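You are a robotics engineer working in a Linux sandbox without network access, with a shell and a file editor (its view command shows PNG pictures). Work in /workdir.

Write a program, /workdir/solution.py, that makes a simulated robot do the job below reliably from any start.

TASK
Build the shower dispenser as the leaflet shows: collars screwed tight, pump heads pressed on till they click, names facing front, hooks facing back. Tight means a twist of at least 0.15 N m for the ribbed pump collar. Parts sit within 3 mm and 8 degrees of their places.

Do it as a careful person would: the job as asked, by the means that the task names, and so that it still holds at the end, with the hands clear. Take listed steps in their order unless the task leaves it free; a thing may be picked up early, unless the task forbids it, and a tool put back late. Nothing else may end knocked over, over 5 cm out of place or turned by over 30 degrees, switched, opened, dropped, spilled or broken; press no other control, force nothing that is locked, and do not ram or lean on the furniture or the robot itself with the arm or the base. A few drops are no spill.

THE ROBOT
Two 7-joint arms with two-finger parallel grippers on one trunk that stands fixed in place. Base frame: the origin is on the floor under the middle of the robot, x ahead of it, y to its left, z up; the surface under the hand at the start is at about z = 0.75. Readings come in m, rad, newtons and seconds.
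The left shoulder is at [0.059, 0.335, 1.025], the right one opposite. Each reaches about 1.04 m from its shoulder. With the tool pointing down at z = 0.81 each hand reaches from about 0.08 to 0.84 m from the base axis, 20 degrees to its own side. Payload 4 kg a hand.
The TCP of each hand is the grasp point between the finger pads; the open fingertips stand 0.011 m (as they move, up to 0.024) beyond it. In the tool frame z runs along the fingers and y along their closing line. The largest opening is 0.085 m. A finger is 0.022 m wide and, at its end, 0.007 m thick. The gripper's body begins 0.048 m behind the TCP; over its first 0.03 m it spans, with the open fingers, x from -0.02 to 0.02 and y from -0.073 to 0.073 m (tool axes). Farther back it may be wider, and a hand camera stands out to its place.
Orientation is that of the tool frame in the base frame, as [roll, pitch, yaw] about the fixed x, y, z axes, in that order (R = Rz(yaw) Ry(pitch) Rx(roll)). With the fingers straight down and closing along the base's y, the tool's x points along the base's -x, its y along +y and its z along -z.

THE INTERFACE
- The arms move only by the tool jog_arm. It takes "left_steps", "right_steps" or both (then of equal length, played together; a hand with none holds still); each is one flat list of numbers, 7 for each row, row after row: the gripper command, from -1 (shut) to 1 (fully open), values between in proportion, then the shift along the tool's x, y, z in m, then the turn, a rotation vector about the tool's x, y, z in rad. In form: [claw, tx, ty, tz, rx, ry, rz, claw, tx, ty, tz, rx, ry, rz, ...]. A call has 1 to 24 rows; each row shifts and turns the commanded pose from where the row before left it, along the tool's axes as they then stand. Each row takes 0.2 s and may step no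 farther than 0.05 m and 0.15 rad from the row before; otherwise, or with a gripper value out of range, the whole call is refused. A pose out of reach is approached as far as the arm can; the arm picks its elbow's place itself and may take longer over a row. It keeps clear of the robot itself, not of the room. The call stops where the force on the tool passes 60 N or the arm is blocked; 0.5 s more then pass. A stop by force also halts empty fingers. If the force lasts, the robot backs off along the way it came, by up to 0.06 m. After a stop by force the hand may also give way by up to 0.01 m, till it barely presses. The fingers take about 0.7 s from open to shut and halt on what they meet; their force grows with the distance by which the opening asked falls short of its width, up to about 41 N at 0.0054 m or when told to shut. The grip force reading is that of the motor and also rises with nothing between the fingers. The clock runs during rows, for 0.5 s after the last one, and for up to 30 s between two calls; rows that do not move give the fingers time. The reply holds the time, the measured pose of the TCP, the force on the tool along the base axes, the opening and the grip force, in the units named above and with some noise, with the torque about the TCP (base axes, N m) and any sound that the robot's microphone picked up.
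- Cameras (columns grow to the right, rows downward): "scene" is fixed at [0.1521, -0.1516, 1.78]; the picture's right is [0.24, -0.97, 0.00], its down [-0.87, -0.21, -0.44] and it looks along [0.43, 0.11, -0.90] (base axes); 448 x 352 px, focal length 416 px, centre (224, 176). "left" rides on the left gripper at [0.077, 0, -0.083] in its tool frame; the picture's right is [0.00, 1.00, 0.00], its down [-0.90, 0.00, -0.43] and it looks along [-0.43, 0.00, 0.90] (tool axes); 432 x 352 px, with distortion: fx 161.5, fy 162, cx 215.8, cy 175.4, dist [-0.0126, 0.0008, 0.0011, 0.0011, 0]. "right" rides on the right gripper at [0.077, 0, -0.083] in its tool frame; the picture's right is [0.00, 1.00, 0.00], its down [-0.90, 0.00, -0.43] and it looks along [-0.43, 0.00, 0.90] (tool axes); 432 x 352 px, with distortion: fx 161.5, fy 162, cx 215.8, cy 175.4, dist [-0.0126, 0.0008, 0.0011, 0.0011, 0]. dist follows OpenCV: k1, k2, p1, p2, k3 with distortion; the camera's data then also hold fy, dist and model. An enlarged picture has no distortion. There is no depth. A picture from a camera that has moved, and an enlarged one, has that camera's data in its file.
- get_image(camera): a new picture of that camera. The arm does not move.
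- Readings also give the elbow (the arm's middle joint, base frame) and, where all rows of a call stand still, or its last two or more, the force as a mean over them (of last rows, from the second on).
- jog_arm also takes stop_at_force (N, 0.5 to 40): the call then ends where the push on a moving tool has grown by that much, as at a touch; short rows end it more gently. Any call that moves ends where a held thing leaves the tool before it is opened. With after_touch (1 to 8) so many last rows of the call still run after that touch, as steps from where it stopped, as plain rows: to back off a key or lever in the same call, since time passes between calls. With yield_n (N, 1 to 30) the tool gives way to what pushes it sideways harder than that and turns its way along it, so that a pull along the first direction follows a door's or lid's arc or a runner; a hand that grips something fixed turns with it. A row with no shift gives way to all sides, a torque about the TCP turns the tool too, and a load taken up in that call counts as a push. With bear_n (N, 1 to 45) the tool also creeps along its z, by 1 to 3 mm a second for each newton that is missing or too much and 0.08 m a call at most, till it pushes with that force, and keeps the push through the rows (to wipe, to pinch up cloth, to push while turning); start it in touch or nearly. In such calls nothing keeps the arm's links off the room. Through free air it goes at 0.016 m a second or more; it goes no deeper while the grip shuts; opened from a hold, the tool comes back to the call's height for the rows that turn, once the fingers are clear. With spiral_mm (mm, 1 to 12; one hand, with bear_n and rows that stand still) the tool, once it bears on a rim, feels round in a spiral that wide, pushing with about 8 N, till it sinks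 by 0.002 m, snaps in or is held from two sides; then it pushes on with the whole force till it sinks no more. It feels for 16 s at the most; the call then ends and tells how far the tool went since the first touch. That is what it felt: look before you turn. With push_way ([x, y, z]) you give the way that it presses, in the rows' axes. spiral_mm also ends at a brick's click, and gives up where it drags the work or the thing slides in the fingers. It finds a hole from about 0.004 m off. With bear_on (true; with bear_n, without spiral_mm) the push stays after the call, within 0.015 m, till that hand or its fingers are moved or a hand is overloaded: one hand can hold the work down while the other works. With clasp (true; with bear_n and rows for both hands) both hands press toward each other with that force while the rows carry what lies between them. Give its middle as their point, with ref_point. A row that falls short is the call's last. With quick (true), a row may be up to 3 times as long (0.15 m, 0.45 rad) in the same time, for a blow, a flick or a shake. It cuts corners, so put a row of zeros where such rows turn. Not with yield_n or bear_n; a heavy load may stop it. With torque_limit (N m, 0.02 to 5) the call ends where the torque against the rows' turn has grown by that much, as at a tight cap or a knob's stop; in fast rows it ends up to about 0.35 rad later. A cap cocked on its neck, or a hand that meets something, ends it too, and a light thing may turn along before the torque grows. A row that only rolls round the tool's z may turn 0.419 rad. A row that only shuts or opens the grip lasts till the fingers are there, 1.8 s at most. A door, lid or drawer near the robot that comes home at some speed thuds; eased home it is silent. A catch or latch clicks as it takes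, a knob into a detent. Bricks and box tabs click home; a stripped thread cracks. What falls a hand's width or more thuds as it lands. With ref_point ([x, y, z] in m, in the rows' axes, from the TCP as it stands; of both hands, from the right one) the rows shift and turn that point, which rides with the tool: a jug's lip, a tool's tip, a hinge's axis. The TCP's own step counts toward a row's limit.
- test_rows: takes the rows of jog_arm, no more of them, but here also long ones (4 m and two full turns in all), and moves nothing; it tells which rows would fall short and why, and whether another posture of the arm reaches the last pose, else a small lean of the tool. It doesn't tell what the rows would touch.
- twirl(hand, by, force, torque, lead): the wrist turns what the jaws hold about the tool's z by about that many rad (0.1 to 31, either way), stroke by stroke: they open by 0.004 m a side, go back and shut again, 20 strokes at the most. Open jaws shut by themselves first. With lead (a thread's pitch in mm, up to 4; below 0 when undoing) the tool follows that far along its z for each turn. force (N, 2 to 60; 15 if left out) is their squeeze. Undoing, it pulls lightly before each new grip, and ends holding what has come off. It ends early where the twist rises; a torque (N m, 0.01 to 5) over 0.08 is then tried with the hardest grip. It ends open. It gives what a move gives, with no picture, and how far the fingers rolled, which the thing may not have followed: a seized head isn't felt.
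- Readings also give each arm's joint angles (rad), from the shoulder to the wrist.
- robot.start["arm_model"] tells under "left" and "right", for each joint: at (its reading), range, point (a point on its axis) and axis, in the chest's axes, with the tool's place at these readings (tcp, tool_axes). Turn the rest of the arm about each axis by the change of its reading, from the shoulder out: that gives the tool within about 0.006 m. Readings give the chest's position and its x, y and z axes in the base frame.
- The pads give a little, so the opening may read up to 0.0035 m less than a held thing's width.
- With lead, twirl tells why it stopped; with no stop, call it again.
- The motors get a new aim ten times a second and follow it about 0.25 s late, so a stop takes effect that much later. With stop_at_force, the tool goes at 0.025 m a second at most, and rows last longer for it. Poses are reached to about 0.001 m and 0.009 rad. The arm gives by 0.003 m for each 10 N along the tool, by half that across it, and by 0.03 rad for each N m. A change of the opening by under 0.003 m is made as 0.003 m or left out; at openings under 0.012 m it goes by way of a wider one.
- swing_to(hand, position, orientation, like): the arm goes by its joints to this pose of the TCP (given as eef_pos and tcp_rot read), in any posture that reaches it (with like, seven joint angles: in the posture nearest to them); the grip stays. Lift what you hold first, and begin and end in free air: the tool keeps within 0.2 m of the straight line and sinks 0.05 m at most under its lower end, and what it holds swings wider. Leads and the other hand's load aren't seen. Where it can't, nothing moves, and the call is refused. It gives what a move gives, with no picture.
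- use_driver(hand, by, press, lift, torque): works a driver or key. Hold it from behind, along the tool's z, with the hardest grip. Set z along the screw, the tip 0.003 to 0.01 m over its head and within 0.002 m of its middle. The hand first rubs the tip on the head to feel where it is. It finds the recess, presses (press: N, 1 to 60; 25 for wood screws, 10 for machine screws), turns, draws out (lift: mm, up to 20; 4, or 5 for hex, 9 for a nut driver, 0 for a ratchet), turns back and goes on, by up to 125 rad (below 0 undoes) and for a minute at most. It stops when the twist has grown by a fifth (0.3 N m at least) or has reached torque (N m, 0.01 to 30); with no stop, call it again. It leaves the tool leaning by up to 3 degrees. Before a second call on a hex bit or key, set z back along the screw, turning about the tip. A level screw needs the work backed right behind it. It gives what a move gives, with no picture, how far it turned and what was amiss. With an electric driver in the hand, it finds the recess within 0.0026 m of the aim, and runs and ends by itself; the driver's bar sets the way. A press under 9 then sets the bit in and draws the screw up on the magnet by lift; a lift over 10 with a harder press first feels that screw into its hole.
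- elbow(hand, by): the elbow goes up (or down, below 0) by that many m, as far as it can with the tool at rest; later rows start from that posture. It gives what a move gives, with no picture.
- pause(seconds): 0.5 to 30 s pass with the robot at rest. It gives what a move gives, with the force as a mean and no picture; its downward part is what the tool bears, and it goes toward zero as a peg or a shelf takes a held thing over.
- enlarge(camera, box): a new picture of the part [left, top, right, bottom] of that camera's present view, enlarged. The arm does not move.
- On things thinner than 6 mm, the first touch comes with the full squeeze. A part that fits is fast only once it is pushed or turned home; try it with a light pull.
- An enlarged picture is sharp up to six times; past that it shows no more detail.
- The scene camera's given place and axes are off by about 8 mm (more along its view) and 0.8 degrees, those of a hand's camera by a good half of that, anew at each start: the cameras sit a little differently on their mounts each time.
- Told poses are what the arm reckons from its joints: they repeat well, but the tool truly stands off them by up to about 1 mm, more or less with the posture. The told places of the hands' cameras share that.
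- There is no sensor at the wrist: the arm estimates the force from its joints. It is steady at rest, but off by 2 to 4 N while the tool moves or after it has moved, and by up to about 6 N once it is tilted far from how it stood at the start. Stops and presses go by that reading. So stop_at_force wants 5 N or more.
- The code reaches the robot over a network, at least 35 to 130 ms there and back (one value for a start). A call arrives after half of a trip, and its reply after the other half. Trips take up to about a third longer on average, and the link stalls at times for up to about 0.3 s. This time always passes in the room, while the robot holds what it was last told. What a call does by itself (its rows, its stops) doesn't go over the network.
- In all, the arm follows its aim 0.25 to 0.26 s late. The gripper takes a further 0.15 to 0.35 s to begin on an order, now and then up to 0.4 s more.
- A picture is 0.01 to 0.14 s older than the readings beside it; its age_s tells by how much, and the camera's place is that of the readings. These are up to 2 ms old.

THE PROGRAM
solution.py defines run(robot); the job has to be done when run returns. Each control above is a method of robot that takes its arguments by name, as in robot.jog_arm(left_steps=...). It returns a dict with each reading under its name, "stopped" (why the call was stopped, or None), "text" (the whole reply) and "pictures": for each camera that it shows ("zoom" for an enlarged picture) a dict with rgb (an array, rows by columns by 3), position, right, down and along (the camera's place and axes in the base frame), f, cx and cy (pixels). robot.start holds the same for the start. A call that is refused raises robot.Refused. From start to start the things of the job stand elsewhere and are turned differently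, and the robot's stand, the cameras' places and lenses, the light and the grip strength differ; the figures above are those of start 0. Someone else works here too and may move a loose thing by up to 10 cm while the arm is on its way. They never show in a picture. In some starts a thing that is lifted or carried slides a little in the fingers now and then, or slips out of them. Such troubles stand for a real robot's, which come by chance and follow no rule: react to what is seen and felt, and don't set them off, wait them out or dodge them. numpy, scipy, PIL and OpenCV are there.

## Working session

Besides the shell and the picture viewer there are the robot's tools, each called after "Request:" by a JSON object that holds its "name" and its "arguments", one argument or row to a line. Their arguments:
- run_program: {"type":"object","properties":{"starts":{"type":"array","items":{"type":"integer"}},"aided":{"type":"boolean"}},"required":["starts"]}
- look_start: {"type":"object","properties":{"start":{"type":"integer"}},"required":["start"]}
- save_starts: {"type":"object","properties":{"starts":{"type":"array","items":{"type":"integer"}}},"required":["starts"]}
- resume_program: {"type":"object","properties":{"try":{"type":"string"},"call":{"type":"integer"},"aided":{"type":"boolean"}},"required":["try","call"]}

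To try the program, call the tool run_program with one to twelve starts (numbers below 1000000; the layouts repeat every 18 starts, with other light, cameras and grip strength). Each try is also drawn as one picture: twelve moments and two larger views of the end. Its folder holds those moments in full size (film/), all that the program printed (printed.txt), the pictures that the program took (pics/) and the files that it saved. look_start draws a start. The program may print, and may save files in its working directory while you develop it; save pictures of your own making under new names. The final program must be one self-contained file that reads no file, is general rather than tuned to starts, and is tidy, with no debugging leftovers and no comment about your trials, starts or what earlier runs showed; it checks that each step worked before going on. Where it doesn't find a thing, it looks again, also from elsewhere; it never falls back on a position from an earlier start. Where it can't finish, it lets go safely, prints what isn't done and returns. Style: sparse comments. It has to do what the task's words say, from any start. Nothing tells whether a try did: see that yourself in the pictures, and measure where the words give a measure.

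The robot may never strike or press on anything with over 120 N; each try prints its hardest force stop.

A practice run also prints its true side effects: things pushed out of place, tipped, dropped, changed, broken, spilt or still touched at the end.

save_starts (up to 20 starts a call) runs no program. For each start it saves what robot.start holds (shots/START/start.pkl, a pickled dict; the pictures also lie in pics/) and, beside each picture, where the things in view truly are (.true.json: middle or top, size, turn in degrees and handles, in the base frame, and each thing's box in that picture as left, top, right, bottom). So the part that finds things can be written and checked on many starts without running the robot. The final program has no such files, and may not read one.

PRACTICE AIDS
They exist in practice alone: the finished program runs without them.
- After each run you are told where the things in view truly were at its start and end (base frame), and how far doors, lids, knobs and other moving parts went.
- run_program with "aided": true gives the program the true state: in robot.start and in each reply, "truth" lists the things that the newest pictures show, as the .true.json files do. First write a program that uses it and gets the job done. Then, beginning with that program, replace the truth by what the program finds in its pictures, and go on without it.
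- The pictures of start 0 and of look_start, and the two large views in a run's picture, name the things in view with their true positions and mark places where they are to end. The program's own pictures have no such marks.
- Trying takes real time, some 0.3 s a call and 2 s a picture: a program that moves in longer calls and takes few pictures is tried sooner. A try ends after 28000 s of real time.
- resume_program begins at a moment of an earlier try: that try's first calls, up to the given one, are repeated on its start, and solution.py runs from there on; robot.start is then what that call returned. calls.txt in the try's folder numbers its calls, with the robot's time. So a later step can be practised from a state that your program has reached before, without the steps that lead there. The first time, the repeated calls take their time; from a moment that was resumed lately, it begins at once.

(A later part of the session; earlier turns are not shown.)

Request:
{"name": "run_program", "arguments": {
  "starts": [127,128,130,131,132,133,135,136,137,139,140,142],
  "aided": true
}}

```text
start 127: the program ran to its end; ended at 811 s after 385 calls; force stops 0; side effects: none; picture: runs/033_start127/film.png
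truly, at the start (base frame, m): orange dispenser bottle middle [0.689, 0.394, 0.803], turned 2.0 degrees; neck seal middle [0.535, 0.315, 0.775], turned -90.0 degrees; dispenser pump middle [0.44, -0.215, 0.814], turned -90.0 degrees; orange name plate middle [0.455, 0.155, 0.78], turned -90.0 degrees; green dispenser bottle middle [0.65, 0.155, 0.803], turned -90.0 degrees; neck seal middle [0.535, 0.235, 0.775], turned -90.0 degrees; dispenser pump middle [0.44, -0.295, 0.814], turned -90.0 degrees; green name plate middle [0.455, 0.315, 0.78], turned -90.0 degrees; blue dispenser bottle middle [0.623, 0.291, 0.803], turned -166.0 degrees; neck seal middle [0.535, 0.155, 0.775], turned -90.0 degrees; dispenser pump middle [0.44, -0.375, 0.814], turned -90.0 degrees; blue name plate middle [0.455, 0.235, 0.78], turned -90.0 degrees; hanging hook middle [0.679, -0.255, 0.814], turned -90.0 degrees; hanging hook middle [0.679, -0.335, 0.814], turned -90.0 degrees; ribbed pump collar middle [0.59, -0.215, 0.769], turned -90.0 degrees; pump head middle [0.507, -0.215, 0.77], turned -90.0 degrees
truly, at the end (base frame, m): orange dispenser bottle middle [0.689, 0.391, 0.803], turned 2.0 degrees; neck seal middle [0.534, 0.314, 0.775], turned -91.0 degrees; dispenser pump middle [0.526, -0.355, 0.769], turned 86.0 degrees; orange name plate middle [0.452, 0.155, 0.78], turned -91.0 degrees; green dispenser bottle middle [0.647, 0.152, 0.803], turned -91.0 degrees; neck seal middle [0.533, 0.234, 0.775], turned -91.0 degrees; dispenser pump middle [0.698, -0.261, 0.774], turned -41.0 degrees; green name plate middle [0.454, 0.315, 0.78], turned -91.0 degrees; blue dispenser bottle middle [0.621, 0.289, 0.803], turned -167.0 degrees; neck seal middle [0.532, 0.154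, 0.775], turned -91.0 degrees; dispenser pump middle [0.518, -0.202, 0.769], turned 130.0 degrees; blue name plate middle [0.453, 0.235, 0.78], turned -91.0 degrees; hanging hook middle [0.568, 0.087, 0.821], turned -91.0 degrees; hanging hook middle [0.565, -0.14, 0.821], turned -91.0 degrees; ribbed pump collar middle [0.583, -0.217, 0.769], turned -91.0 degrees; pump head middle [0.504, -0.241, 0.77], turned -16.0 degrees
DROP pump [440.8 -3.4 850.7|-0.3 -0.0 0.0]
Looking again, as the pump has slipped out.
  fitted after 77 calls 386 s 2 left of 2
DROP pump [580.6 -270.3 850.6|-0.1 0.1 -0.0]
Looking again, as the pump has slipped out.
  FAILED pump 0 there is no room to put the pump down
DROP hook [623.7 89.7 799.0|0.0 0.1 0.2]
Looking again, as the hook has slipped out.
  fitted after 90 calls 482 s 1 left of 1
DROP hook [636.8 -288.3 800.0|-0.8 2.7 -0.7]
Looking again, as the hook has slipped out.
  fitted after 78 calls 579 s 0 left of 0
DROP pump [508.7 -163.7 851.8|-0.0 0.3 0.2]
Looking again, as the pump has slipped out.
  fitted after 61 calls 303 s 0 left of 0
real 2462 cpu 327

start 128: the program ran to its end; ended at 829 s after 362 calls; force stops 1, the hardest at 86 N; side effects: none; picture: runs/033_start128/film.png
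truly, at the start (base frame, m): orange dispenser bottle middle [0.405, 0.117, 0.803], turned -133.0 degrees; neck seal middle [0.535, 0.265, 0.775], turned -90.0 degrees; dispenser pump middle [0.44, -0.265, 0.814], turned -90.0 degrees; orange name plate middle [0.455, 0.105, 0.78], turned -90.0 degrees; green dispenser bottle middle [0.65, 0.105, 0.803], turned -90.0 degrees; neck seal middle [0.535, 0.185, 0.775], turned -90.0 degrees; dispenser pump middle [0.44, -0.345, 0.814], turned -90.0 degrees; green name plate middle [0.455, 0.265, 0.78], turned -90.0 degrees; blue dispenser bottle middle [0.429, 0.364, 0.799], turned 139.0 degrees; neck seal middle [0.535, 0.105, 0.775], turned -90.0 degrees; dispenser pump middle [0.44, -0.425, 0.814], turned -90.0 degrees; blue name plate middle [0.455, 0.185, 0.78], turned -90.0 degrees; hanging hook middle [0.679, -0.305, 0.814], turned -90.0 degrees; hanging hook middle [0.679, -0.385, 0.814], turned -90.0 degrees; ribbed pump collar middle [0.59, -0.265, 0.769], turned -90.0 degrees; pump head middle [0.507, -0.265, 0.77], turned -90.0 degrees
truly, at the end (base frame, m): orange dispenser bottle middle [0.405, 0.117, 0.803], turned -133.0 degrees; neck seal middle [0.535, 0.265, 0.775], turned -90.0 degrees; dispenser pump middle [0.44, -0.265, 0.814], turned -72.0 degrees; orange name plate middle [0.455, 0.105, 0.78], turned -90.0 degrees; green dispenser bottle middle [0.65, 0.105, 0.803], turned -90.0 degrees; neck seal middle [0.535, 0.185, 0.775], turned -90.0 degrees; dispenser pump middle [0.441, -0.345, 0.814], turned -180.0 degrees; green name plate middle [0.455, 0.265, 0.78], turned -90.0 degrees; blue dispenser bottle middle [0.429, 0.364, 0.799], turned 139.0 degrees; neck seal middle [0.535, 0.105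, 0.775], turned -90.0 degrees; dispenser pump middle [0.441, -0.424, 0.814], turned -58.0 degrees; blue name plate middle [0.455, 0.185, 0.78], turned -90.0 degrees; hanging hook middle [0.572, 0.039, 0.821], turned -90.0 degrees; hanging hook middle [0.68, -0.385, 0.814], turned -90.0 degrees; ribbed pump collar middle [0.586, -0.265, 0.769], turned -90.0 degrees; pump head middle [0.507, -0.265, 0.77], turned -90.0 degrees
DROP pump [442.1 -218.5 850.2|0.1 0.4 0.0]
Looking again, as the pump has slipped out.
  fitted after 67 calls 882 s 2 left of 2
DROP pump [582.9 -425.5 849.8|0.4 0.3 -0.1]
Looking again, as the pump has slipped out.
Looking again, as the right arm is held up.
  fitted after 174 calls 1730 s 1 left of 1
DROP hook [644.4 -231.5 800.2|-0.8 3.6 -0.5]
Looking again, as the hook has slipped out.
  fitted after 78 calls 423 s 1 left of 1
Stopped, as practice time is up. Not done: the right hook, the right pump, the left collar, the middle collar, the right collar, the left pump head, the middle pump head, the right pump head
real 3307 cpu 707

start 130: the program ran to its end; ended at 1009 s after 507 calls; force stops 0; side effects: none; picture: runs/033_start130/film.png
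truly, at the start (base frame, m): orange dispenser bottle middle [0.702, 0.295, 0.803], turned -86.0 degrees; neck seal middle [0.535, 0.365, 0.775], turned -90.0 degrees; dispenser pump middle [0.44, -0.165, 0.814], turned -90.0 degrees; orange name plate middle [0.455, 0.205, 0.78], turned -90.0 degrees; green dispenser bottle middle [0.65, 0.205, 0.803], turned -90.0 degrees; neck seal middle [0.535, 0.285, 0.775], turned -90.0 degrees; dispenser pump middle [0.44, -0.245, 0.814], turned -90.0 degrees; green name plate middle [0.455, 0.365, 0.78], turned -90.0 degrees; blue dispenser bottle middle [0.585, 0.23, 0.803], turned 180.0 degrees; neck seal middle [0.535, 0.205, 0.775], turned -90.0 degrees; dispenser pump middle [0.44, -0.325, 0.814], turned -90.0 degrees; blue name plate middle [0.455, 0.285, 0.78], turned -90.0 degrees; hanging hook middle [0.679, -0.205, 0.814], turned -90.0 degrees; hanging hook middle [0.679, -0.285, 0.814], turned -90.0 degrees; ribbed pump collar middle [0.59, -0.165, 0.769], turned -90.0 degrees; pump head middle [0.507, -0.165, 0.77], turned -90.0 degrees
truly, at the end (base frame, m): orange dispenser bottle middle [0.702, 0.295, 0.803], turned -86.0 degrees; neck seal middle [0.535, 0.365, 0.775], turned -90.0 degrees; dispenser pump middle [0.439, -0.165, 0.814], turned 167.0 degrees; orange name plate middle [0.455, 0.205, 0.78], turned -90.0 degrees; green dispenser bottle middle [0.65, 0.205, 0.803], turned -90.0 degrees; neck seal middle [0.535, 0.285, 0.775], turned -90.0 degrees; dispenser pump middle [0.477, -0.295, 0.769], turned -30.0 degrees; green name plate middle [0.455, 0.365, 0.78], turned -90.0 degrees; blue dispenser bottle middle [0.585, 0.23, 0.803], turned 180.0 degrees; neck seal middle [0.535, 0.205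, 0.775], turned -90.0 degrees; dispenser pump middle [0.441, -0.244, 0.814], turned 61.0 degrees; blue name plate middle [0.455, 0.285, 0.78], turned -90.0 degrees; hanging hook middle [0.572, 0.138, 0.821], turned -90.0 degrees; hanging hook middle [0.571, -0.088, 0.821], turned -90.0 degrees; ribbed pump collar middle [0.59, -0.165, 0.769], turned -90.0 degrees; pump head middle [0.507, -0.165, 0.77], turned -90.0 degrees
DROP pump [474.0 -78.3 850.9|-0.0 0.6 0.0]
Looking again, as the pump has slipped out.
  fitted after 77 calls 369 s 2 left of 2
DROP pump [511.2 -245.1 851.1|0.0 0.7 0.0]
Looking again, as the pump has slipped out.
  fitted after 41 calls 244 s 1 left of 1
DROP hook [643.1 -132.3 799.5|-0.7 2.7 -0.2]
Looking again, as the hook has slipped out.
  fitted after 115 calls 569 s 1 left of 1
DROP hook [647.2 -85.7 799.4|0.1 0.3 0.0]
Looking again, as the hook has slipped out.
  fitted after 156 calls 943 s 0 left of 0
DROP pump [526.6 -85.8 884.6|-0.0 0.5 -0.1]
Looking again, as the pump has slipped out.
  fitted after 79 calls 419 s 0 left of 0
real 2802 cpu 306

start 131: the program ran to its end; ended at 1001 s after 385 calls; force stops 0; side effects: none; picture: runs/033_start131/film.png
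truly, at the start (base frame, m): orange dispenser bottle middle [0.696, 0.302, 0.803], turned 30.0 degrees; neck seal middle [0.535, 0.365, 0.775], turned -90.0 degrees; dispenser pump middle [0.44, -0.165, 0.814], turned -90.0 degrees; orange name plate middle [0.455, 0.205, 0.78], turned -90.0 degrees; green dispenser bottle middle [0.629, 0.209, 0.803], turned 165.0 degrees; neck seal middle [0.535, 0.285, 0.775], turned -90.0 degrees; dispenser pump middle [0.44, -0.245, 0.814], turned -90.0 degrees; green name plate middle [0.455, 0.365, 0.78], turned -90.0 degrees; blue dispenser bottle middle [0.65, 0.419, 0.803], turned -111.0 degrees; neck seal middle [0.535, 0.205, 0.775], turned -90.0 degrees; dispenser pump middle [0.44, -0.325, 0.814], turned -90.0 degrees; blue name plate middle [0.455, 0.285, 0.78], turned -90.0 degrees; hanging hook middle [0.679, -0.205, 0.814], turned -90.0 degrees; hanging hook middle [0.679, -0.285, 0.814], turned -90.0 degrees; ribbed pump collar middle [0.59, -0.165, 0.769], turned -90.0 degrees; pump head middle [0.507, -0.165, 0.77], turned -90.0 degrees
truly, at the end (base frame, m): orange dispenser bottle middle [0.696, 0.302, 0.803], turned 30.0 degrees; neck seal middle [0.535, 0.365, 0.775], turned -90.0 degrees; dispenser pump middle [0.44, -0.164, 0.814], turned -180.0 degrees; orange name plate middle [0.455, 0.205, 0.78], turned -90.0 degrees; green dispenser bottle middle [0.629, 0.209, 0.803], turned 165.0 degrees; neck seal middle [0.535, 0.285, 0.775], turned -90.0 degrees; dispenser pump middle [0.441, -0.245, 0.814], turned 105.0 degrees; green name plate middle [0.455, 0.365, 0.78], turned -90.0 degrees; blue dispenser bottle middle [0.65, 0.419, 0.803], turned -111.0 degrees; neck seal middle [0.535, 0.205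, 0.775], turned -90.0 degrees; dispenser pump middle [0.44, -0.325, 0.814], turned -90.0 degrees; blue name plate middle [0.455, 0.285, 0.78], turned -90.0 degrees; hanging hook middle [0.639, 0.14, 0.774], turned -88.0 degrees; hanging hook middle [0.579, -0.089, 0.783], turned -94.0 degrees; ribbed pump collar middle [0.595, -0.167, 0.769], turned -92.0 degrees; pump head middle [0.488, -0.195, 0.77], turned -111.0 degrees
DROP pump [457.6 -122.1 850.8|-0.1 0.5 -0.1]
Looking again, as the pump has slipped out.
  fitted after 36 calls 255 s 2 left of 2
DROP pump [541.8 25.4 885.0|0.2 0.1 0.3]
Looking again, as the pump has slipped out.
Looking again, as the pump isn't where it was.
  fitted after 133 calls 730 s 1 left of 1
DROP hook [557.3 137.8 812.3|0.1 0.2 0.2]
Looking again, as the hook isn't in its seat.
Looking again, as the hook isn't where it was.
Looking again, as the hook isn't where it was.
Looking again, as the hook can't be got at.
  FAILED hook 1 practice cap
DROP hook [649.7 -162.6 799.3|0.1 1.9 -0.5]
Looking again, as the hook has slipped out.
Looking again, as the hook can't be got at.
Looking again, as the base isn't seen.
Looking again, as the hook isn't where it was.
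Looking again, as the hook isn't where it was.
  FAILED hook -1 practice cap
Stopped, as practice time is up. Not done: the right pump, the left collar, the middle collar, the right collar, the left pump head, the middle pump head, the right pump head
real 3951 cpu 1296

start 132: the program ran to its end; ended at 1893 s after 1316 calls; force stops 0; side effects: none; picture: runs/033_start132/film.png
truly, at the start (base frame, m): orange dispenser bottle middle [0.656, 0.353, 0.773], turned 118.0 degrees; neck seal middle [0.535, 0.215, 0.775], turned -90.0 degrees; dispenser pump middle [0.44, -0.315, 0.814], turned -90.0 degrees; orange name plate middle [0.455, 0.055, 0.78], turned -90.0 degrees; green dispenser bottle middle [0.602, 0.057, 0.803], turned 130.0 degrees; neck seal middle [0.535, 0.135, 0.775], turned -90.0 degrees; dispenser pump middle [0.44, -0.395, 0.814], turned -90.0 degrees; green name plate middle [0.455, 0.215, 0.78], turned -90.0 degrees; blue dispenser bottle middle [0.534, 0.271, 0.803], turned 81.0 degrees; neck seal middle [0.535, 0.055, 0.775], turned -90.0 degrees; dispenser pump middle [0.44, -0.475, 0.814], turned -90.0 degrees; blue name plate middle [0.455, 0.135, 0.78], turned -90.0 degrees; hanging hook middle [0.679, -0.355, 0.814], turned -90.0 degrees; hanging hook middle [0.679, -0.435, 0.814], turned -90.0 degrees; ribbed pump collar middle [0.59, -0.315, 0.769], turned -90.0 degrees; pump head middle [0.507, -0.315, 0.77], turned -90.0 degrees
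truly, at the end (base frame, m): orange dispenser bottle middle [0.656, 0.353, 0.773], turned 118.0 degrees; neck seal middle [0.535, 0.215, 0.775], turned -90.0 degrees; dispenser pump middle [0.543, -0.045, 0.791], turned 122.0 degrees; orange name plate middle [0.455, 0.055, 0.78], turned -90.0 degrees; green dispenser bottle middle [0.592, 0.11, 0.803], turned 129.0 degrees; neck seal middle [0.535, 0.135, 0.775], turned -90.0 degrees; dispenser pump middle [0.441, -0.394, 0.814], turned 0.0 degrees; green name plate middle [0.455, 0.215, 0.78], turned -90.0 degrees; blue dispenser bottle middle [0.534, 0.271, 0.803], turned 81.0 degrees; neck seal middle [0.535, 0.055, 0.775], turned -90.0 degrees; dispenser pump middle [0.439, -0.315, 0.814], turned 165.0 degrees; blue name plate middle [0.455, 0.135, 0.78], turned -90.0 degrees; hanging hook middle [0.646, -0.297, 0.781], turned -82.0 degrees; hanging hook middle [0.68, -0.435, 0.814], turned -90.0 degrees; ribbed pump collar middle [0.59, -0.315, 0.769], turned -90.0 degrees; pump head middle [0.507, -0.315, 0.77], turned -90.0 degrees
DROP pump [522.5 -101.5 852.3|-0.1 0.2 -0.1]
Looking again, as the pump has slipped out.
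  fitted after 75 calls 906 s 1 left of 2
DROP pump [509.1 -473.8 850.3|0.6 1.1 -0.1]
Looking again, as the pump has slipped out.
  fitted after 120 calls 1090 s 0 left of 1
DROP hook [649.3 -88.6 799.5|-0.3 1.4 -0.4]
Looking again, as the hook has slipped out.
Looking again, as the hook doesn't go in.
Looking again, as the hook doesn't go in.
Looking again, as the hook doesn't go in.
Looking again, as the hook doesn't go in.
Looking again, as the hook doesn't go in.
  FAILED hook 1 there is no room to put the hook down
Stopped, as practice time is up. Not done: the right hook, the right pump, the left collar, the middle collar, the right collar, the left pump head, the middle pump head, the right pump head
real 5684 cpu 541

start 133: the program ran to its end; ended at 1889 s after 1315 calls; force stops 0; side effects: none; picture: runs/033_start133/film.png
truly, at the start (base frame, m): orange dispenser bottle middle [0.65, 0.235, 0.803], turned -90.0 degrees; neck seal middle [0.535, 0.315, 0.775], turned -90.0 degrees; dispenser pump middle [0.44, -0.215, 0.814], turned -90.0 degrees; orange name plate middle [0.455, 0.155, 0.78], turned -90.0 degrees; green dispenser bottle middle [0.65, 0.155, 0.803], turned -90.0 degrees; neck seal middle [0.535, 0.235, 0.775], turned -90.0 degrees; dispenser pump middle [0.44, -0.295, 0.814], turned -90.0 degrees; green name plate middle [0.455, 0.315, 0.78], turned -90.0 degrees; blue dispenser bottle middle [0.65, 0.391, 0.803], turned -76.0 degrees; neck seal middle [0.535, 0.155, 0.775], turned -90.0 degrees; dispenser pump middle [0.44, -0.375, 0.814], turned -90.0 degrees; blue name plate middle [0.455, 0.235, 0.78], turned -90.0 degrees; hanging hook middle [0.679, -0.255, 0.814], turned -90.0 degrees; hanging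 hook middle [0.679, -0.335, 0.814], turned -90.0 degrees; ribbed pump collar middle [0.59, -0.215, 0.769], turned -90.0 degrees; pump head middle [0.507, -0.215, 0.77], turned -90.0 degrees
truly, at the end (base frame, m): orange dispenser bottle middle [0.65, 0.235, 0.803], turned -90.0 degrees; neck seal middle [0.535, 0.315, 0.775], turned -90.0 degrees; dispenser pump middle [0.441, -0.215, 0.814], turned -44.0 degrees; orange name plate middle [0.455, 0.155, 0.78], turned -90.0 degrees; green dispenser bottle middle [0.65, 0.155, 0.803], turned -90.0 degrees; neck seal middle [0.535, 0.235, 0.775], turned -90.0 degrees; dispenser pump middle [0.44, -0.294, 0.814], turned 14.0 degrees; green name plate middle [0.455, 0.315, 0.78], turned -90.0 degrees; blue dispenser bottle middle [0.65, 0.391, 0.803], turned -76.0 degrees; neck seal middle [0.535, 0.155, 0.775], turned -90.0 degrees; dispenser pump middle [0.44, -0.375, 0.814], turned -90.0 degrees; blue name plate middle [0.455, 0.235, 0.78], turned -90.0 degrees; hanging hook middle [0.646, -0.201, 0.782], turned -86.0 degrees; hanging hook middle [0.68, -0.335, 0.814], turned -90.0 degrees; ribbed pump collar middle [0.59, -0.215, 0.769], turned -90.0 degrees; pump head middle [0.508, -0.215, 0.77], turned -90.0 degrees
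DROP pump [455.7 40.9 850.9|-0.4 0.3 -0.2]
Looking again, as the pump has slipped out.
  fitted after 76 calls 385 s 2 left of 2
DROP pump [562.1 -26.8 851.3|-0.2 -0.0 -0.1]
Looking again, as the pump has slipped out.
Looking again, as the pump isn't where it was.
  fitted after 110 calls 590 s 1 left of 1
DROP hook [647.0 -11.7 798.6|-0.3 1.4 0.2]
Looking again, as the hook has slipped out.
Looking again, as the hook doesn't go in.
Looking again, as the hook doesn't go in.
Looking again, as the hook doesn't go in.
Looking again, as the hook doesn't go in.
Looking again, as the hook doesn't go in.
  FAILED hook 1 there is no room to put the hook down
Stopped, as practice time is up. Not done: the right hook, the right pump, the left collar, the middle collar, the right collar, the left pump head, the middle pump head, the right pump head
real 4989 cpu 229

start 135: the program ran to its end; ended at 1053 s after 498 calls; force stops 0; side effects: none; picture: runs/033_start135/film.png
truly, at the start (base frame, m): orange dispenser bottle middle [0.587, 0.391, 0.803], turned -109.0 degrees; neck seal middle [0.535, 0.315, 0.775], turned -90.0 degrees; dispenser pump middle [0.44, -0.215, 0.814], turned -90.0 degrees; orange name plate middle [0.455, 0.155, 0.78], turned -90.0 degrees; green dispenser bottle middle [0.669, 0.158, 0.803], turned -96.0 degrees; neck seal middle [0.535, 0.235, 0.775], turned -90.0 degrees; dispenser pump middle [0.44, -0.295, 0.814], turned -90.0 degrees; green name plate middle [0.455, 0.315, 0.78], turned -90.0 degrees; blue dispenser bottle middle [0.698, 0.26, 0.803], turned 36.0 degrees; neck seal middle [0.535, 0.155, 0.775], turned -90.0 degrees; dispenser pump middle [0.44, -0.375, 0.814], turned -90.0 degrees; blue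 name plate middle [0.455, 0.235, 0.78], turned -90.0 degrees; hanging hook middle [0.679, -0.255, 0.814], turned -90.0 degrees; hanging hook middle [0.679, -0.335, 0.814], turned -90.0 degrees; ribbed pump collar middle [0.59, -0.215, 0.769], turned -90.0 degrees; pump head middle [0.507, -0.215, 0.77], turned -90.0 degrees
truly, at the end (base frame, m): orange dispenser bottle middle [0.587, 0.391, 0.803], turned -109.0 degrees; neck seal middle [0.535, 0.315, 0.775], turned -90.0 degrees; dispenser pump middle [0.441, -0.214, 0.814], turned -76.0 degrees; orange name plate middle [0.455, 0.155, 0.78], turned -90.0 degrees; green dispenser bottle middle [0.664, 0.161, 0.803], turned -103.0 degrees; neck seal middle [0.535, 0.235, 0.775], turned -90.0 degrees; dispenser pump middle [0.44, -0.294, 0.814], turned 104.0 degrees; green name plate middle [0.455, 0.315, 0.78], turned -90.0 degrees; blue dispenser bottle middle [0.698, 0.26, 0.803], turned 36.0 degrees; neck seal middle [0.535, 0.155, 0.775], turned -90.0 degrees; dispenser pump middle [0.44, -0.375, 0.814], turned -90.0 degrees; blue name plate middle [0.455, 0.235, 0.78], turned -90.0 degrees; hanging hook middle [0.573, 0.034, 0.821], turned -83.0 degrees; hanging hook middle [0.412, -0.138, 0.767], turned 46.0 degrees; ribbed pump collar middle [0.613, -0.221, 0.769], turned -117.0 degrees; pump head middle [0.531, -0.254, 0.769], turned 55.0 degrees
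DROP pump [441.3 41.8 851.1|-0.1 0.1 0.3]
Looking again, as the pump has slipped out.
  fitted after 78 calls 400 s 2 left of 2
DROP pump [580.6 -99.6 851.3|-0.0 0.4 0.4]
Looking again, as the pump has slipped out.
Looking again, as the right arm is held up.
  fitted after 112 calls 599 s 1 left of 1
DROP hook [629.7 87.1 800.8|0.1 -0.1 0.0]
Looking again, as the hook has slipped out.
  fitted after 106 calls 797 s 1 left of 1
DROP hook [582.2 -139.8 812.4|0.0 -0.3 0.5]
Looking again, as the hook has slipped out.
Looking again, as the base isn't seen.
Looking again, as the hook isn't gripped.
  FAILED hook -1 practice cap
Stopped, as practice time is up. Not done: the right pump, the left collar, the middle collar, the right collar, the left pump head, the middle pump head, the right pump head
real 3202 cpu 538

start 136: the program ran to its end; ended at 1226 s after 604 calls; force stops 0; side effects: none; picture: runs/033_start136/film.png
truly, at the start (base frame, m): orange dispenser bottle middle [0.625, 0.391, 0.803], turned -110.0 degrees; neck seal middle [0.535, 0.315, 0.775], turned -90.0 degrees; dispenser pump middle [0.44, -0.215, 0.814], turned -90.0 degrees; orange name plate middle [0.455, 0.155, 0.78], turned -90.0 degrees; green dispenser bottle middle [0.595, 0.161, 0.803], turned 25.0 degrees; neck seal middle [0.535, 0.235, 0.775], turned -90.0 degrees; dispenser pump middle [0.44, -0.295, 0.814], turned -90.0 degrees; green name plate middle [0.455, 0.315, 0.78], turned -90.0 degrees; blue dispenser bottle middle [0.467, 0.387, 0.803], turned 105.0 degrees; neck seal middle [0.535, 0.155, 0.775], turned -90.0 degrees; dispenser pump middle [0.44, -0.375, 0.814], turned -90.0 degrees; blue name plate middle [0.455, 0.235, 0.78], turned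 -90.0 degrees; hanging hook middle [0.679, -0.255, 0.814], turned -90.0 degrees; hanging hook middle [0.679, -0.335, 0.814], turned -90.0 degrees; ribbed pump collar middle [0.59, -0.215, 0.769], turned -90.0 degrees; pump head middle [0.507, -0.215, 0.77], turned -90.0 degrees
truly, at the end (base frame, m): orange dispenser bottle middle [0.625, 0.391, 0.803], turned -110.0 degrees; neck seal middle [0.535, 0.315, 0.775], turned -90.0 degrees; dispenser pump middle [0.441, -0.215, 0.814], turned 45.0 degrees; orange name plate middle [0.455, 0.155, 0.78], turned -90.0 degrees; green dispenser bottle middle [0.595, 0.161, 0.803], turned 25.0 degrees; neck seal middle [0.535, 0.235, 0.775], turned -90.0 degrees; dispenser pump middle [0.441, -0.295, 0.814], turned 30.0 degrees; green name plate middle [0.455, 0.315, 0.78], turned -90.0 degrees; blue dispenser bottle middle [0.467, 0.387, 0.803], turned 105.0 degrees; neck seal middle [0.535, 0.155, 0.775], turned -90.0 degrees; dispenser pump middle [0.44, -0.375, 0.814], turned -90.0 degrees; blue name plate middle [0.455, 0.235, 0.78], turned -90.0 degrees; hanging hook middle [0.585, 0.107, 0.821], turned -92.0 degrees; hanging hook middle [0.575, -0.123, 0.785], turned 96.0 degrees; ribbed pump collar middle [0.59, -0.215, 0.769], turned -90.0 degrees; pump head middle [0.507, -0.215, 0.77], turned -90.0 degrees
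DROP pump [500.2 -64.5 851.1|-0.0 0.2 -0.1]
Looking again, as the pump has slipped out.
  fitted after 78 calls 423 s 2 left of 2
DROP pump [581.5 -271.1 850.4|-0.0 0.5 -0.0]
Looking again, as the pump has slipped out.
  fitted after 79 calls 462 s 1 left of 1
DROP hook [648.7 -60.4 799.7|-0.5 1.9 0.0]
Looking again, as the hook has slipped out.
Looking again, as the hook can't be got at.
Looking again, as the hook doesn't go in.
  FAILED hook 1 practice cap
DROP hook [657.4 -216.2 800.1|-0.6 2.4 -0.9]
Looking again, as the hook has slipped out.
solution.py:1796: UserWarning: Gimbal lock detected. Setting third angle to zero since it is not possible to uniquely determine all angles.
  if isinstance(x, (list, tuple)): return '(' + ' '.join(_f(v) for v in x[:5]) + ')'
Looking again, as the hook has slipped out.
Looking again, as the hook isn't where it was.
Looking again, as the hook has slipped out.
Looking again, as the hook isn't where it was.
  FAILED hook -1 practice cap
Stopped, as practice time is up. Not done: the right pump, the left collar, the middle collar, the right collar, the left pump head, the middle pump head, the right pump head
real 3541 cpu 585

start 137: the program ran to its end; ended at 1017 s after 616 calls; force stops 0; side effects: disp pump0 on the floor; picture: runs/033_start137/film.png
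truly, at the start (base frame, m): orange dispenser bottle middle [0.657, 0.26, 0.803], turned -150.0 degrees; neck seal middle [0.535, 0.265, 0.775], turned -90.0 degrees; dispenser pump middle [0.44, -0.265, 0.814], turned -90.0 degrees; orange name plate middle [0.455, 0.105, 0.78], turned -90.0 degrees; green dispenser bottle middle [0.756, 0.176, 0.793], turned 97.0 degrees; neck seal middle [0.535, 0.185, 0.775], turned -90.0 degrees; dispenser pump middle [0.44, -0.345, 0.814], turned -90.0 degrees; green name plate middle [0.455, 0.265, 0.78], turned -90.0 degrees; blue dispenser bottle middle [0.402, 0.235, 0.803], turned 21.0 degrees; neck seal middle [0.535, 0.105, 0.775], turned -90.0 degrees; dispenser pump middle [0.44, -0.425, 0.814], turned -90.0 degrees; blue name plate middle [0.455, 0.185, 0.78], turned -90.0 degrees; hanging hook middle [0.679, -0.305, 0.814], turned -90.0 degrees; hanging hook middle [0.679, -0.385, 0.814], turned -90.0 degrees; ribbed pump collar middle [0.59, -0.265, 0.769], turned -90.0 degrees; pump head middle [0.507, -0.265, 0.77], turned -90.0 degrees
truly, at the end (base frame, m): orange dispenser bottle middle [0.659, 0.252, 0.803], turned -150.0 degrees; neck seal middle [0.537, 0.258, 0.775], turned -90.0 degrees; orange name plate middle [0.457, 0.098, 0.78], turned -90.0 degrees; green dispenser bottle middle [0.756, 0.176, 0.793], turned 97.0 degrees; neck seal middle [0.537, 0.178, 0.775], turned -90.0 degrees; dispenser pump middle [0.441, -0.351, 0.814], turned 0.0 degrees; green name plate middle [0.457, 0.258, 0.78], turned -90.0 degrees; blue dispenser bottle middle [0.404, 0.228, 0.803], turned 21.0 degrees; neck seal middle [0.537, 0.098, 0.775], turned -90.0 degrees; dispenser pump middle [0.44, -0.255, 0.813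], turned 175.0 degrees; blue name plate middle [0.457, 0.178, 0.78], turned -90.0 degrees; hanging hook middle [0.68, -0.313, 0.814], turned -90.0 degrees; hanging hook middle [0.68, -0.393, 0.814], turned -90.0 degrees; ribbed pump collar middle [0.588, -0.268, 0.769], turned -91.0 degrees; pump head middle [0.508, -0.272, 0.77], turned -90.0 degrees; ribbed pump collar middle [0.59, -0.352, 0.769], turned -90.0 degrees
DROP pump [463.4 -200.6 851.5|-0.0 0.7 0.0]
Looking again, as the pump has slipped out.
  fitted after 70 calls 904 s 1 left of 2
DROP pump [580.1 -356.3 852.2|0.1 0.8 2.7]
Looking again, as the pump has slipped out.
Looking again, as the pump isn't where it was.
  FAILED pump 0 practice cap
DROP hook [625.5 38.2 797.8|-0.2 -0.0 -0.5]
Looking again, as the hook has slipped out.
Looking again, as the hook doesn't go in.
  FAILED hook 1 practice cap
Stopped, as practice time is up. Not done: the right hook, the right pump, the left collar, the middle collar, the right collar, the left pump head, the middle pump head, the right pump head
real 3594 cpu 514

start 139: the program ran to its end; ended at 1364 s after 587 calls; force stops 0; side effects: none; picture: runs/033_start139/film.png
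truly, at the start (base frame, m): orange dispenser bottle middle [0.409, 0.355, 0.803], turned 168.0 degrees; neck seal middle [0.535, 0.365, 0.775], turned -90.0 degrees; dispenser pump middle [0.44, -0.165, 0.814], turned -90.0 degrees; orange name plate middle [0.455, 0.205, 0.78], turned -90.0 degrees; green dispenser bottle middle [0.65, 0.205, 0.803], turned -90.0 degrees; neck seal middle [0.535, 0.285, 0.775], turned -90.0 degrees; dispenser pump middle [0.44, -0.245, 0.814], turned -90.0 degrees; green name plate middle [0.455, 0.365, 0.78], turned -90.0 degrees; blue dispenser bottle middle [0.634, 0.425, 0.803], turned 88.0 degrees; neck seal middle [0.535, 0.205, 0.775], turned -90.0 degrees; dispenser pump middle [0.44, -0.325, 0.814], turned -90.0 degrees; blue name plate middle [0.455, 0.285, 0.78], turned -90.0 degrees; hanging hook middle [0.679, -0.205, 0.814], turned -90.0 degrees; hanging hook middle [0.679, -0.285, 0.814], turned -90.0 degrees; ribbed pump collar middle [0.59, -0.165, 0.769], turned -90.0 degrees; pump head middle [0.507, -0.165, 0.77], turned -90.0 degrees
truly, at the end (base frame, m): orange dispenser bottle middle [0.409, 0.355, 0.803], turned 168.0 degrees; neck seal middle [0.535, 0.365, 0.775], turned -90.0 degrees; dispenser pump middle [0.441, -0.165, 0.814], turned -136.0 degrees; orange name plate middle [0.455, 0.205, 0.78], turned -90.0 degrees; green dispenser bottle middle [0.65, 0.205, 0.803], turned -90.0 degrees; neck seal middle [0.535, 0.285, 0.775], turned -90.0 degrees; dispenser pump middle [0.397, -0.048, 0.766], turned -43.0 degrees; green name plate middle [0.455, 0.365, 0.78], turned -90.0 degrees; blue dispenser bottle middle [0.634, 0.425, 0.803], turned 88.0 degrees; neck seal middle [0.535, 0.205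, 0.775], turned -90.0 degrees; dispenser pump middle [0.441, -0.245, 0.814], turned -15.0 degrees; blue name plate middle [0.455, 0.285, 0.78], turned -90.0 degrees; hanging hook middle [0.571, 0.139, 0.821], turned -90.0 degrees; hanging hook middle [0.572, -0.087, 0.821], turned -90.0 degrees; ribbed pump collar middle [0.59, -0.165, 0.769], turned -90.0 degrees; pump head middle [0.507, -0.165, 0.77], turned -90.0 degrees
DROP pump [497.9 -15.6 851.1|-0.4 0.1 -0.1]
Looking again, as the pump has slipped out.
Looking again, as the pump isn't where it was.
Looking again, as the pump has slipped out.
Looking again, as the pump has slipped out.
Looking again, as the pump has slipped out.
  FAILED pump 1 practice cap
DROP pump [541.1 25.1 885.8|-0.1 -0.3 -0.0]
Looking again, as the pump has slipped out.
Looking again, as the pump isn't where it was.
  fitted after 90 calls 558 s 1 left of 1
DROP hook [647.2 63.8 799.4|-0.4 0.8 -0.3]
Looking again, as the hook has slipped out.
  fitted after 77 calls 513 s 1 left of 1
DROP hook [625.0 -88.4 799.1|-0.4 0.3 -0.1]
Looking again, as the hook has slipped out.
  fitted after 93 calls 558 s 0 left of 0
DROP pump [540.0 -42.0 894.4|0.2 0.1 -0.1]
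Looking again, as the pump has slipped out.
Looking again, as the pump has slipped out.
Looking again, as the pump isn't where it was.
  fitted after 153 calls 686 s 0 left of 0
real 3474 cpu 503

start 140: the program ran to its end; ended at 1069 s after 501 calls; force stops 0; side effects: none; picture: runs/033_start140/film.png
truly, at the start (base frame, m): orange dispenser bottle middle [0.608, 0.417, 0.803], turned 114.0 degrees; neck seal middle [0.535, 0.365, 0.775], turned -90.0 degrees; dispenser pump middle [0.44, -0.165, 0.814], turned -90.0 degrees; orange name plate middle [0.455, 0.205, 0.78], turned -90.0 degrees; green dispenser bottle middle [0.65, 0.205, 0.803], turned -90.0 degrees; neck seal middle [0.535, 0.285, 0.775], turned -90.0 degrees; dispenser pump middle [0.44, -0.245, 0.814], turned -90.0 degrees; green name plate middle [0.455, 0.365, 0.78], turned -90.0 degrees; blue dispenser bottle middle [0.412, 0.395, 0.803], turned 93.0 degrees; neck seal middle [0.535, 0.205, 0.775], turned -90.0 degrees; dispenser pump middle [0.44, -0.325, 0.814], turned -90.0 degrees; blue name plate middle [0.455, 0.285, 0.78], turned -90.0 degrees; hanging hook middle [0.679, -0.205, 0.814], turned -90.0 degrees; hanging hook middle [0.679, -0.285, 0.814], turned -90.0 degrees; ribbed pump collar middle [0.59, -0.165, 0.769], turned -90.0 degrees; pump head middle [0.507, -0.165, 0.77], turned -90.0 degrees
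truly, at the end (base frame, m): orange dispenser bottle middle [0.608, 0.417, 0.803], turned 114.0 degrees; neck seal middle [0.535, 0.365, 0.775], turned -90.0 degrees; dispenser pump middle [0.44, -0.165, 0.814], turned 75.0 degrees; orange name plate middle [0.455, 0.205, 0.78], turned -90.0 degrees; green dispenser bottle middle [0.65, 0.205, 0.803], turned -90.0 degrees; neck seal middle [0.535, 0.285, 0.775], turned -90.0 degrees; dispenser pump middle [0.44, -0.246, 0.814], turned -134.0 degrees; green name plate middle [0.455, 0.365, 0.78], turned -90.0 degrees; blue dispenser bottle middle [0.412, 0.395, 0.803], turned 93.0 degrees; neck seal middle [0.535, 0.205, 0.775], turned -90.0 degrees; dispenser pump middle [0.44, -0.324, 0.814], turned -106.0 degrees; blue name plate middle [0.455, 0.285, 0.78], turned -90.0 degrees; hanging hook middle [0.572, 0.139, 0.821], turned -90.0 degrees; hanging hook middle [0.572, -0.087, 0.821], turned -90.0 degrees; ribbed pump collar middle [0.59, -0.165, 0.769], turned -90.0 degrees; pump head middle [0.507, -0.165, 0.77], turned -90.0 degrees
DROP pump [539.9 93.5 850.5|-0.2 0.2 0.1]
Looking again, as the pump has slipped out.
Looking again, as the pump isn't gripped.
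  fitted after 82 calls 437 s 2 left of 2
DROP pump [579.2 -244.2 851.9|0.1 0.6 0.0]
Looking again, as the pump has slipped out.
Looking again, as the pump isn't where it was.
  fitted after 116 calls 629 s 1 left of 1
DROP hook [642.5 -82.4 800.2|-0.1 2.0 -0.1]
Looking again, as the hook has slipped out.
  fitted after 95 calls 709 s 1 left of 1
DROP hook [641.6 -210.4 800.4|0.4 1.8 -0.2]
Looking again, as the hook has slipped out.
  fitted after 92 calls 559 s 0 left of 0
DROP pump [532.1 -62.5 892.1|-0.1 0.3 -0.0]
Looking again, as the pump has slipped out.
  fitted after 77 calls 323 s 0 left of 0
real 2889 cpu 463

start 142: the program ran to its end; ended at 878 s after 419 calls; force stops 0; side effects: none; picture: runs/033_start142/film.png
truly, at the start (base frame, m): orange dispenser bottle middle [0.598, 0.286, 0.803], turned -33.0 degrees; neck seal middle [0.535, 0.265, 0.775], turned -90.0 degrees; dispenser pump middle [0.44, -0.265, 0.814], turned -90.0 degrees; orange name plate middle [0.455, 0.105, 0.78], turned -90.0 degrees; green dispenser bottle middle [0.605, 0.115, 0.803], turned 66.0 degrees; neck seal middle [0.535, 0.185, 0.775], turned -90.0 degrees; dispenser pump middle [0.44, -0.345, 0.814], turned -90.0 degrees; green name plate middle [0.455, 0.265, 0.78], turned -90.0 degrees; blue dispenser bottle middle [0.51, 0.332, 0.803], turned -7.0 degrees; neck seal middle [0.535, 0.105, 0.775], turned -90.0 degrees; dispenser pump middle [0.44, -0.425, 0.814], turned -90.0 degrees; blue name plate middle [0.455, 0.185, 0.78], turned -90.0 degrees; hanging hook middle [0.679, -0.305, 0.814], turned -90.0 degrees; hanging hook middle [0.679, -0.385, 0.814], turned -90.0 degrees; ribbed pump collar middle [0.59, -0.265, 0.769],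 turned -90.0 degrees; pump head middle [0.507, -0.265, 0.77], turned -90.0 degrees
truly, at the end (base frame, m): orange dispenser bottle middle [0.598, 0.286, 0.803], turned -33.0 degrees; neck seal middle [0.535, 0.265, 0.775], turned -90.0 degrees; dispenser pump middle [0.44, -0.265, 0.814], turned -92.0 degrees; orange name plate middle [0.455, 0.105, 0.78], turned -90.0 degrees; green dispenser bottle middle [0.605, 0.115, 0.803], turned 66.0 degrees; neck seal middle [0.535, 0.185, 0.775], turned -90.0 degrees; dispenser pump middle [0.44, -0.345, 0.814], turned 61.0 degrees; green name plate middle [0.455, 0.265, 0.78], turned -90.0 degrees; blue dispenser bottle middle [0.51, 0.332, 0.803], turned -7.0 degrees; neck seal middle [0.535, 0.105, 0.775], turned -90.0 degrees; dispenser pump middle [0.44, -0.425, 0.814], turned -60.0 degrees; blue name plate middle [0.455, 0.185, 0.78], turned -90.0 degrees; hanging hook middle [0.57, 0.039, 0.821], turned -90.0 degrees; hanging hook middle [0.572, -0.187, 0.821], turned -90.0 degrees; ribbed pump collar middle [0.59, -0.265, 0.769], turned -90.0 degrees; pump head middle [0.507, -0.265, 0.77], turned -90.0 degrees
DROP pump [456.4 -221.6 850.6|-0.0 0.5 -0.1]
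Looking again, as the pump has slipped out.
  fitted after 35 calls 201 s 2 left of 2
DROP pump [580.2 -98.8 851.3|-0.3 0.0 -0.1]
Looking again, as the pump has slipped out.
  fitted after 59 calls 228 s 1 left of 1
DROP hook [647.8 14.1 798.5|-0.0 0.2 -0.0]
Looking again, as the hook has slipped out.
  fitted after 106 calls 641 s 1 left of 1
DROP hook [579.1 -186.6 812.4|-0.0 0.1 0.5]
Looking again, as the hook has slipped out.
Looking again, as the hook isn't where it was.
  FAILED hook -1 practice cap
DROP pump [472.5 -330.2 883.2|0.2 0.2 5.0]
Looking again, as the pump has slipped out.
  fitted after 83 calls 471 s 0 left of 0
real 2830 cpu 428
```

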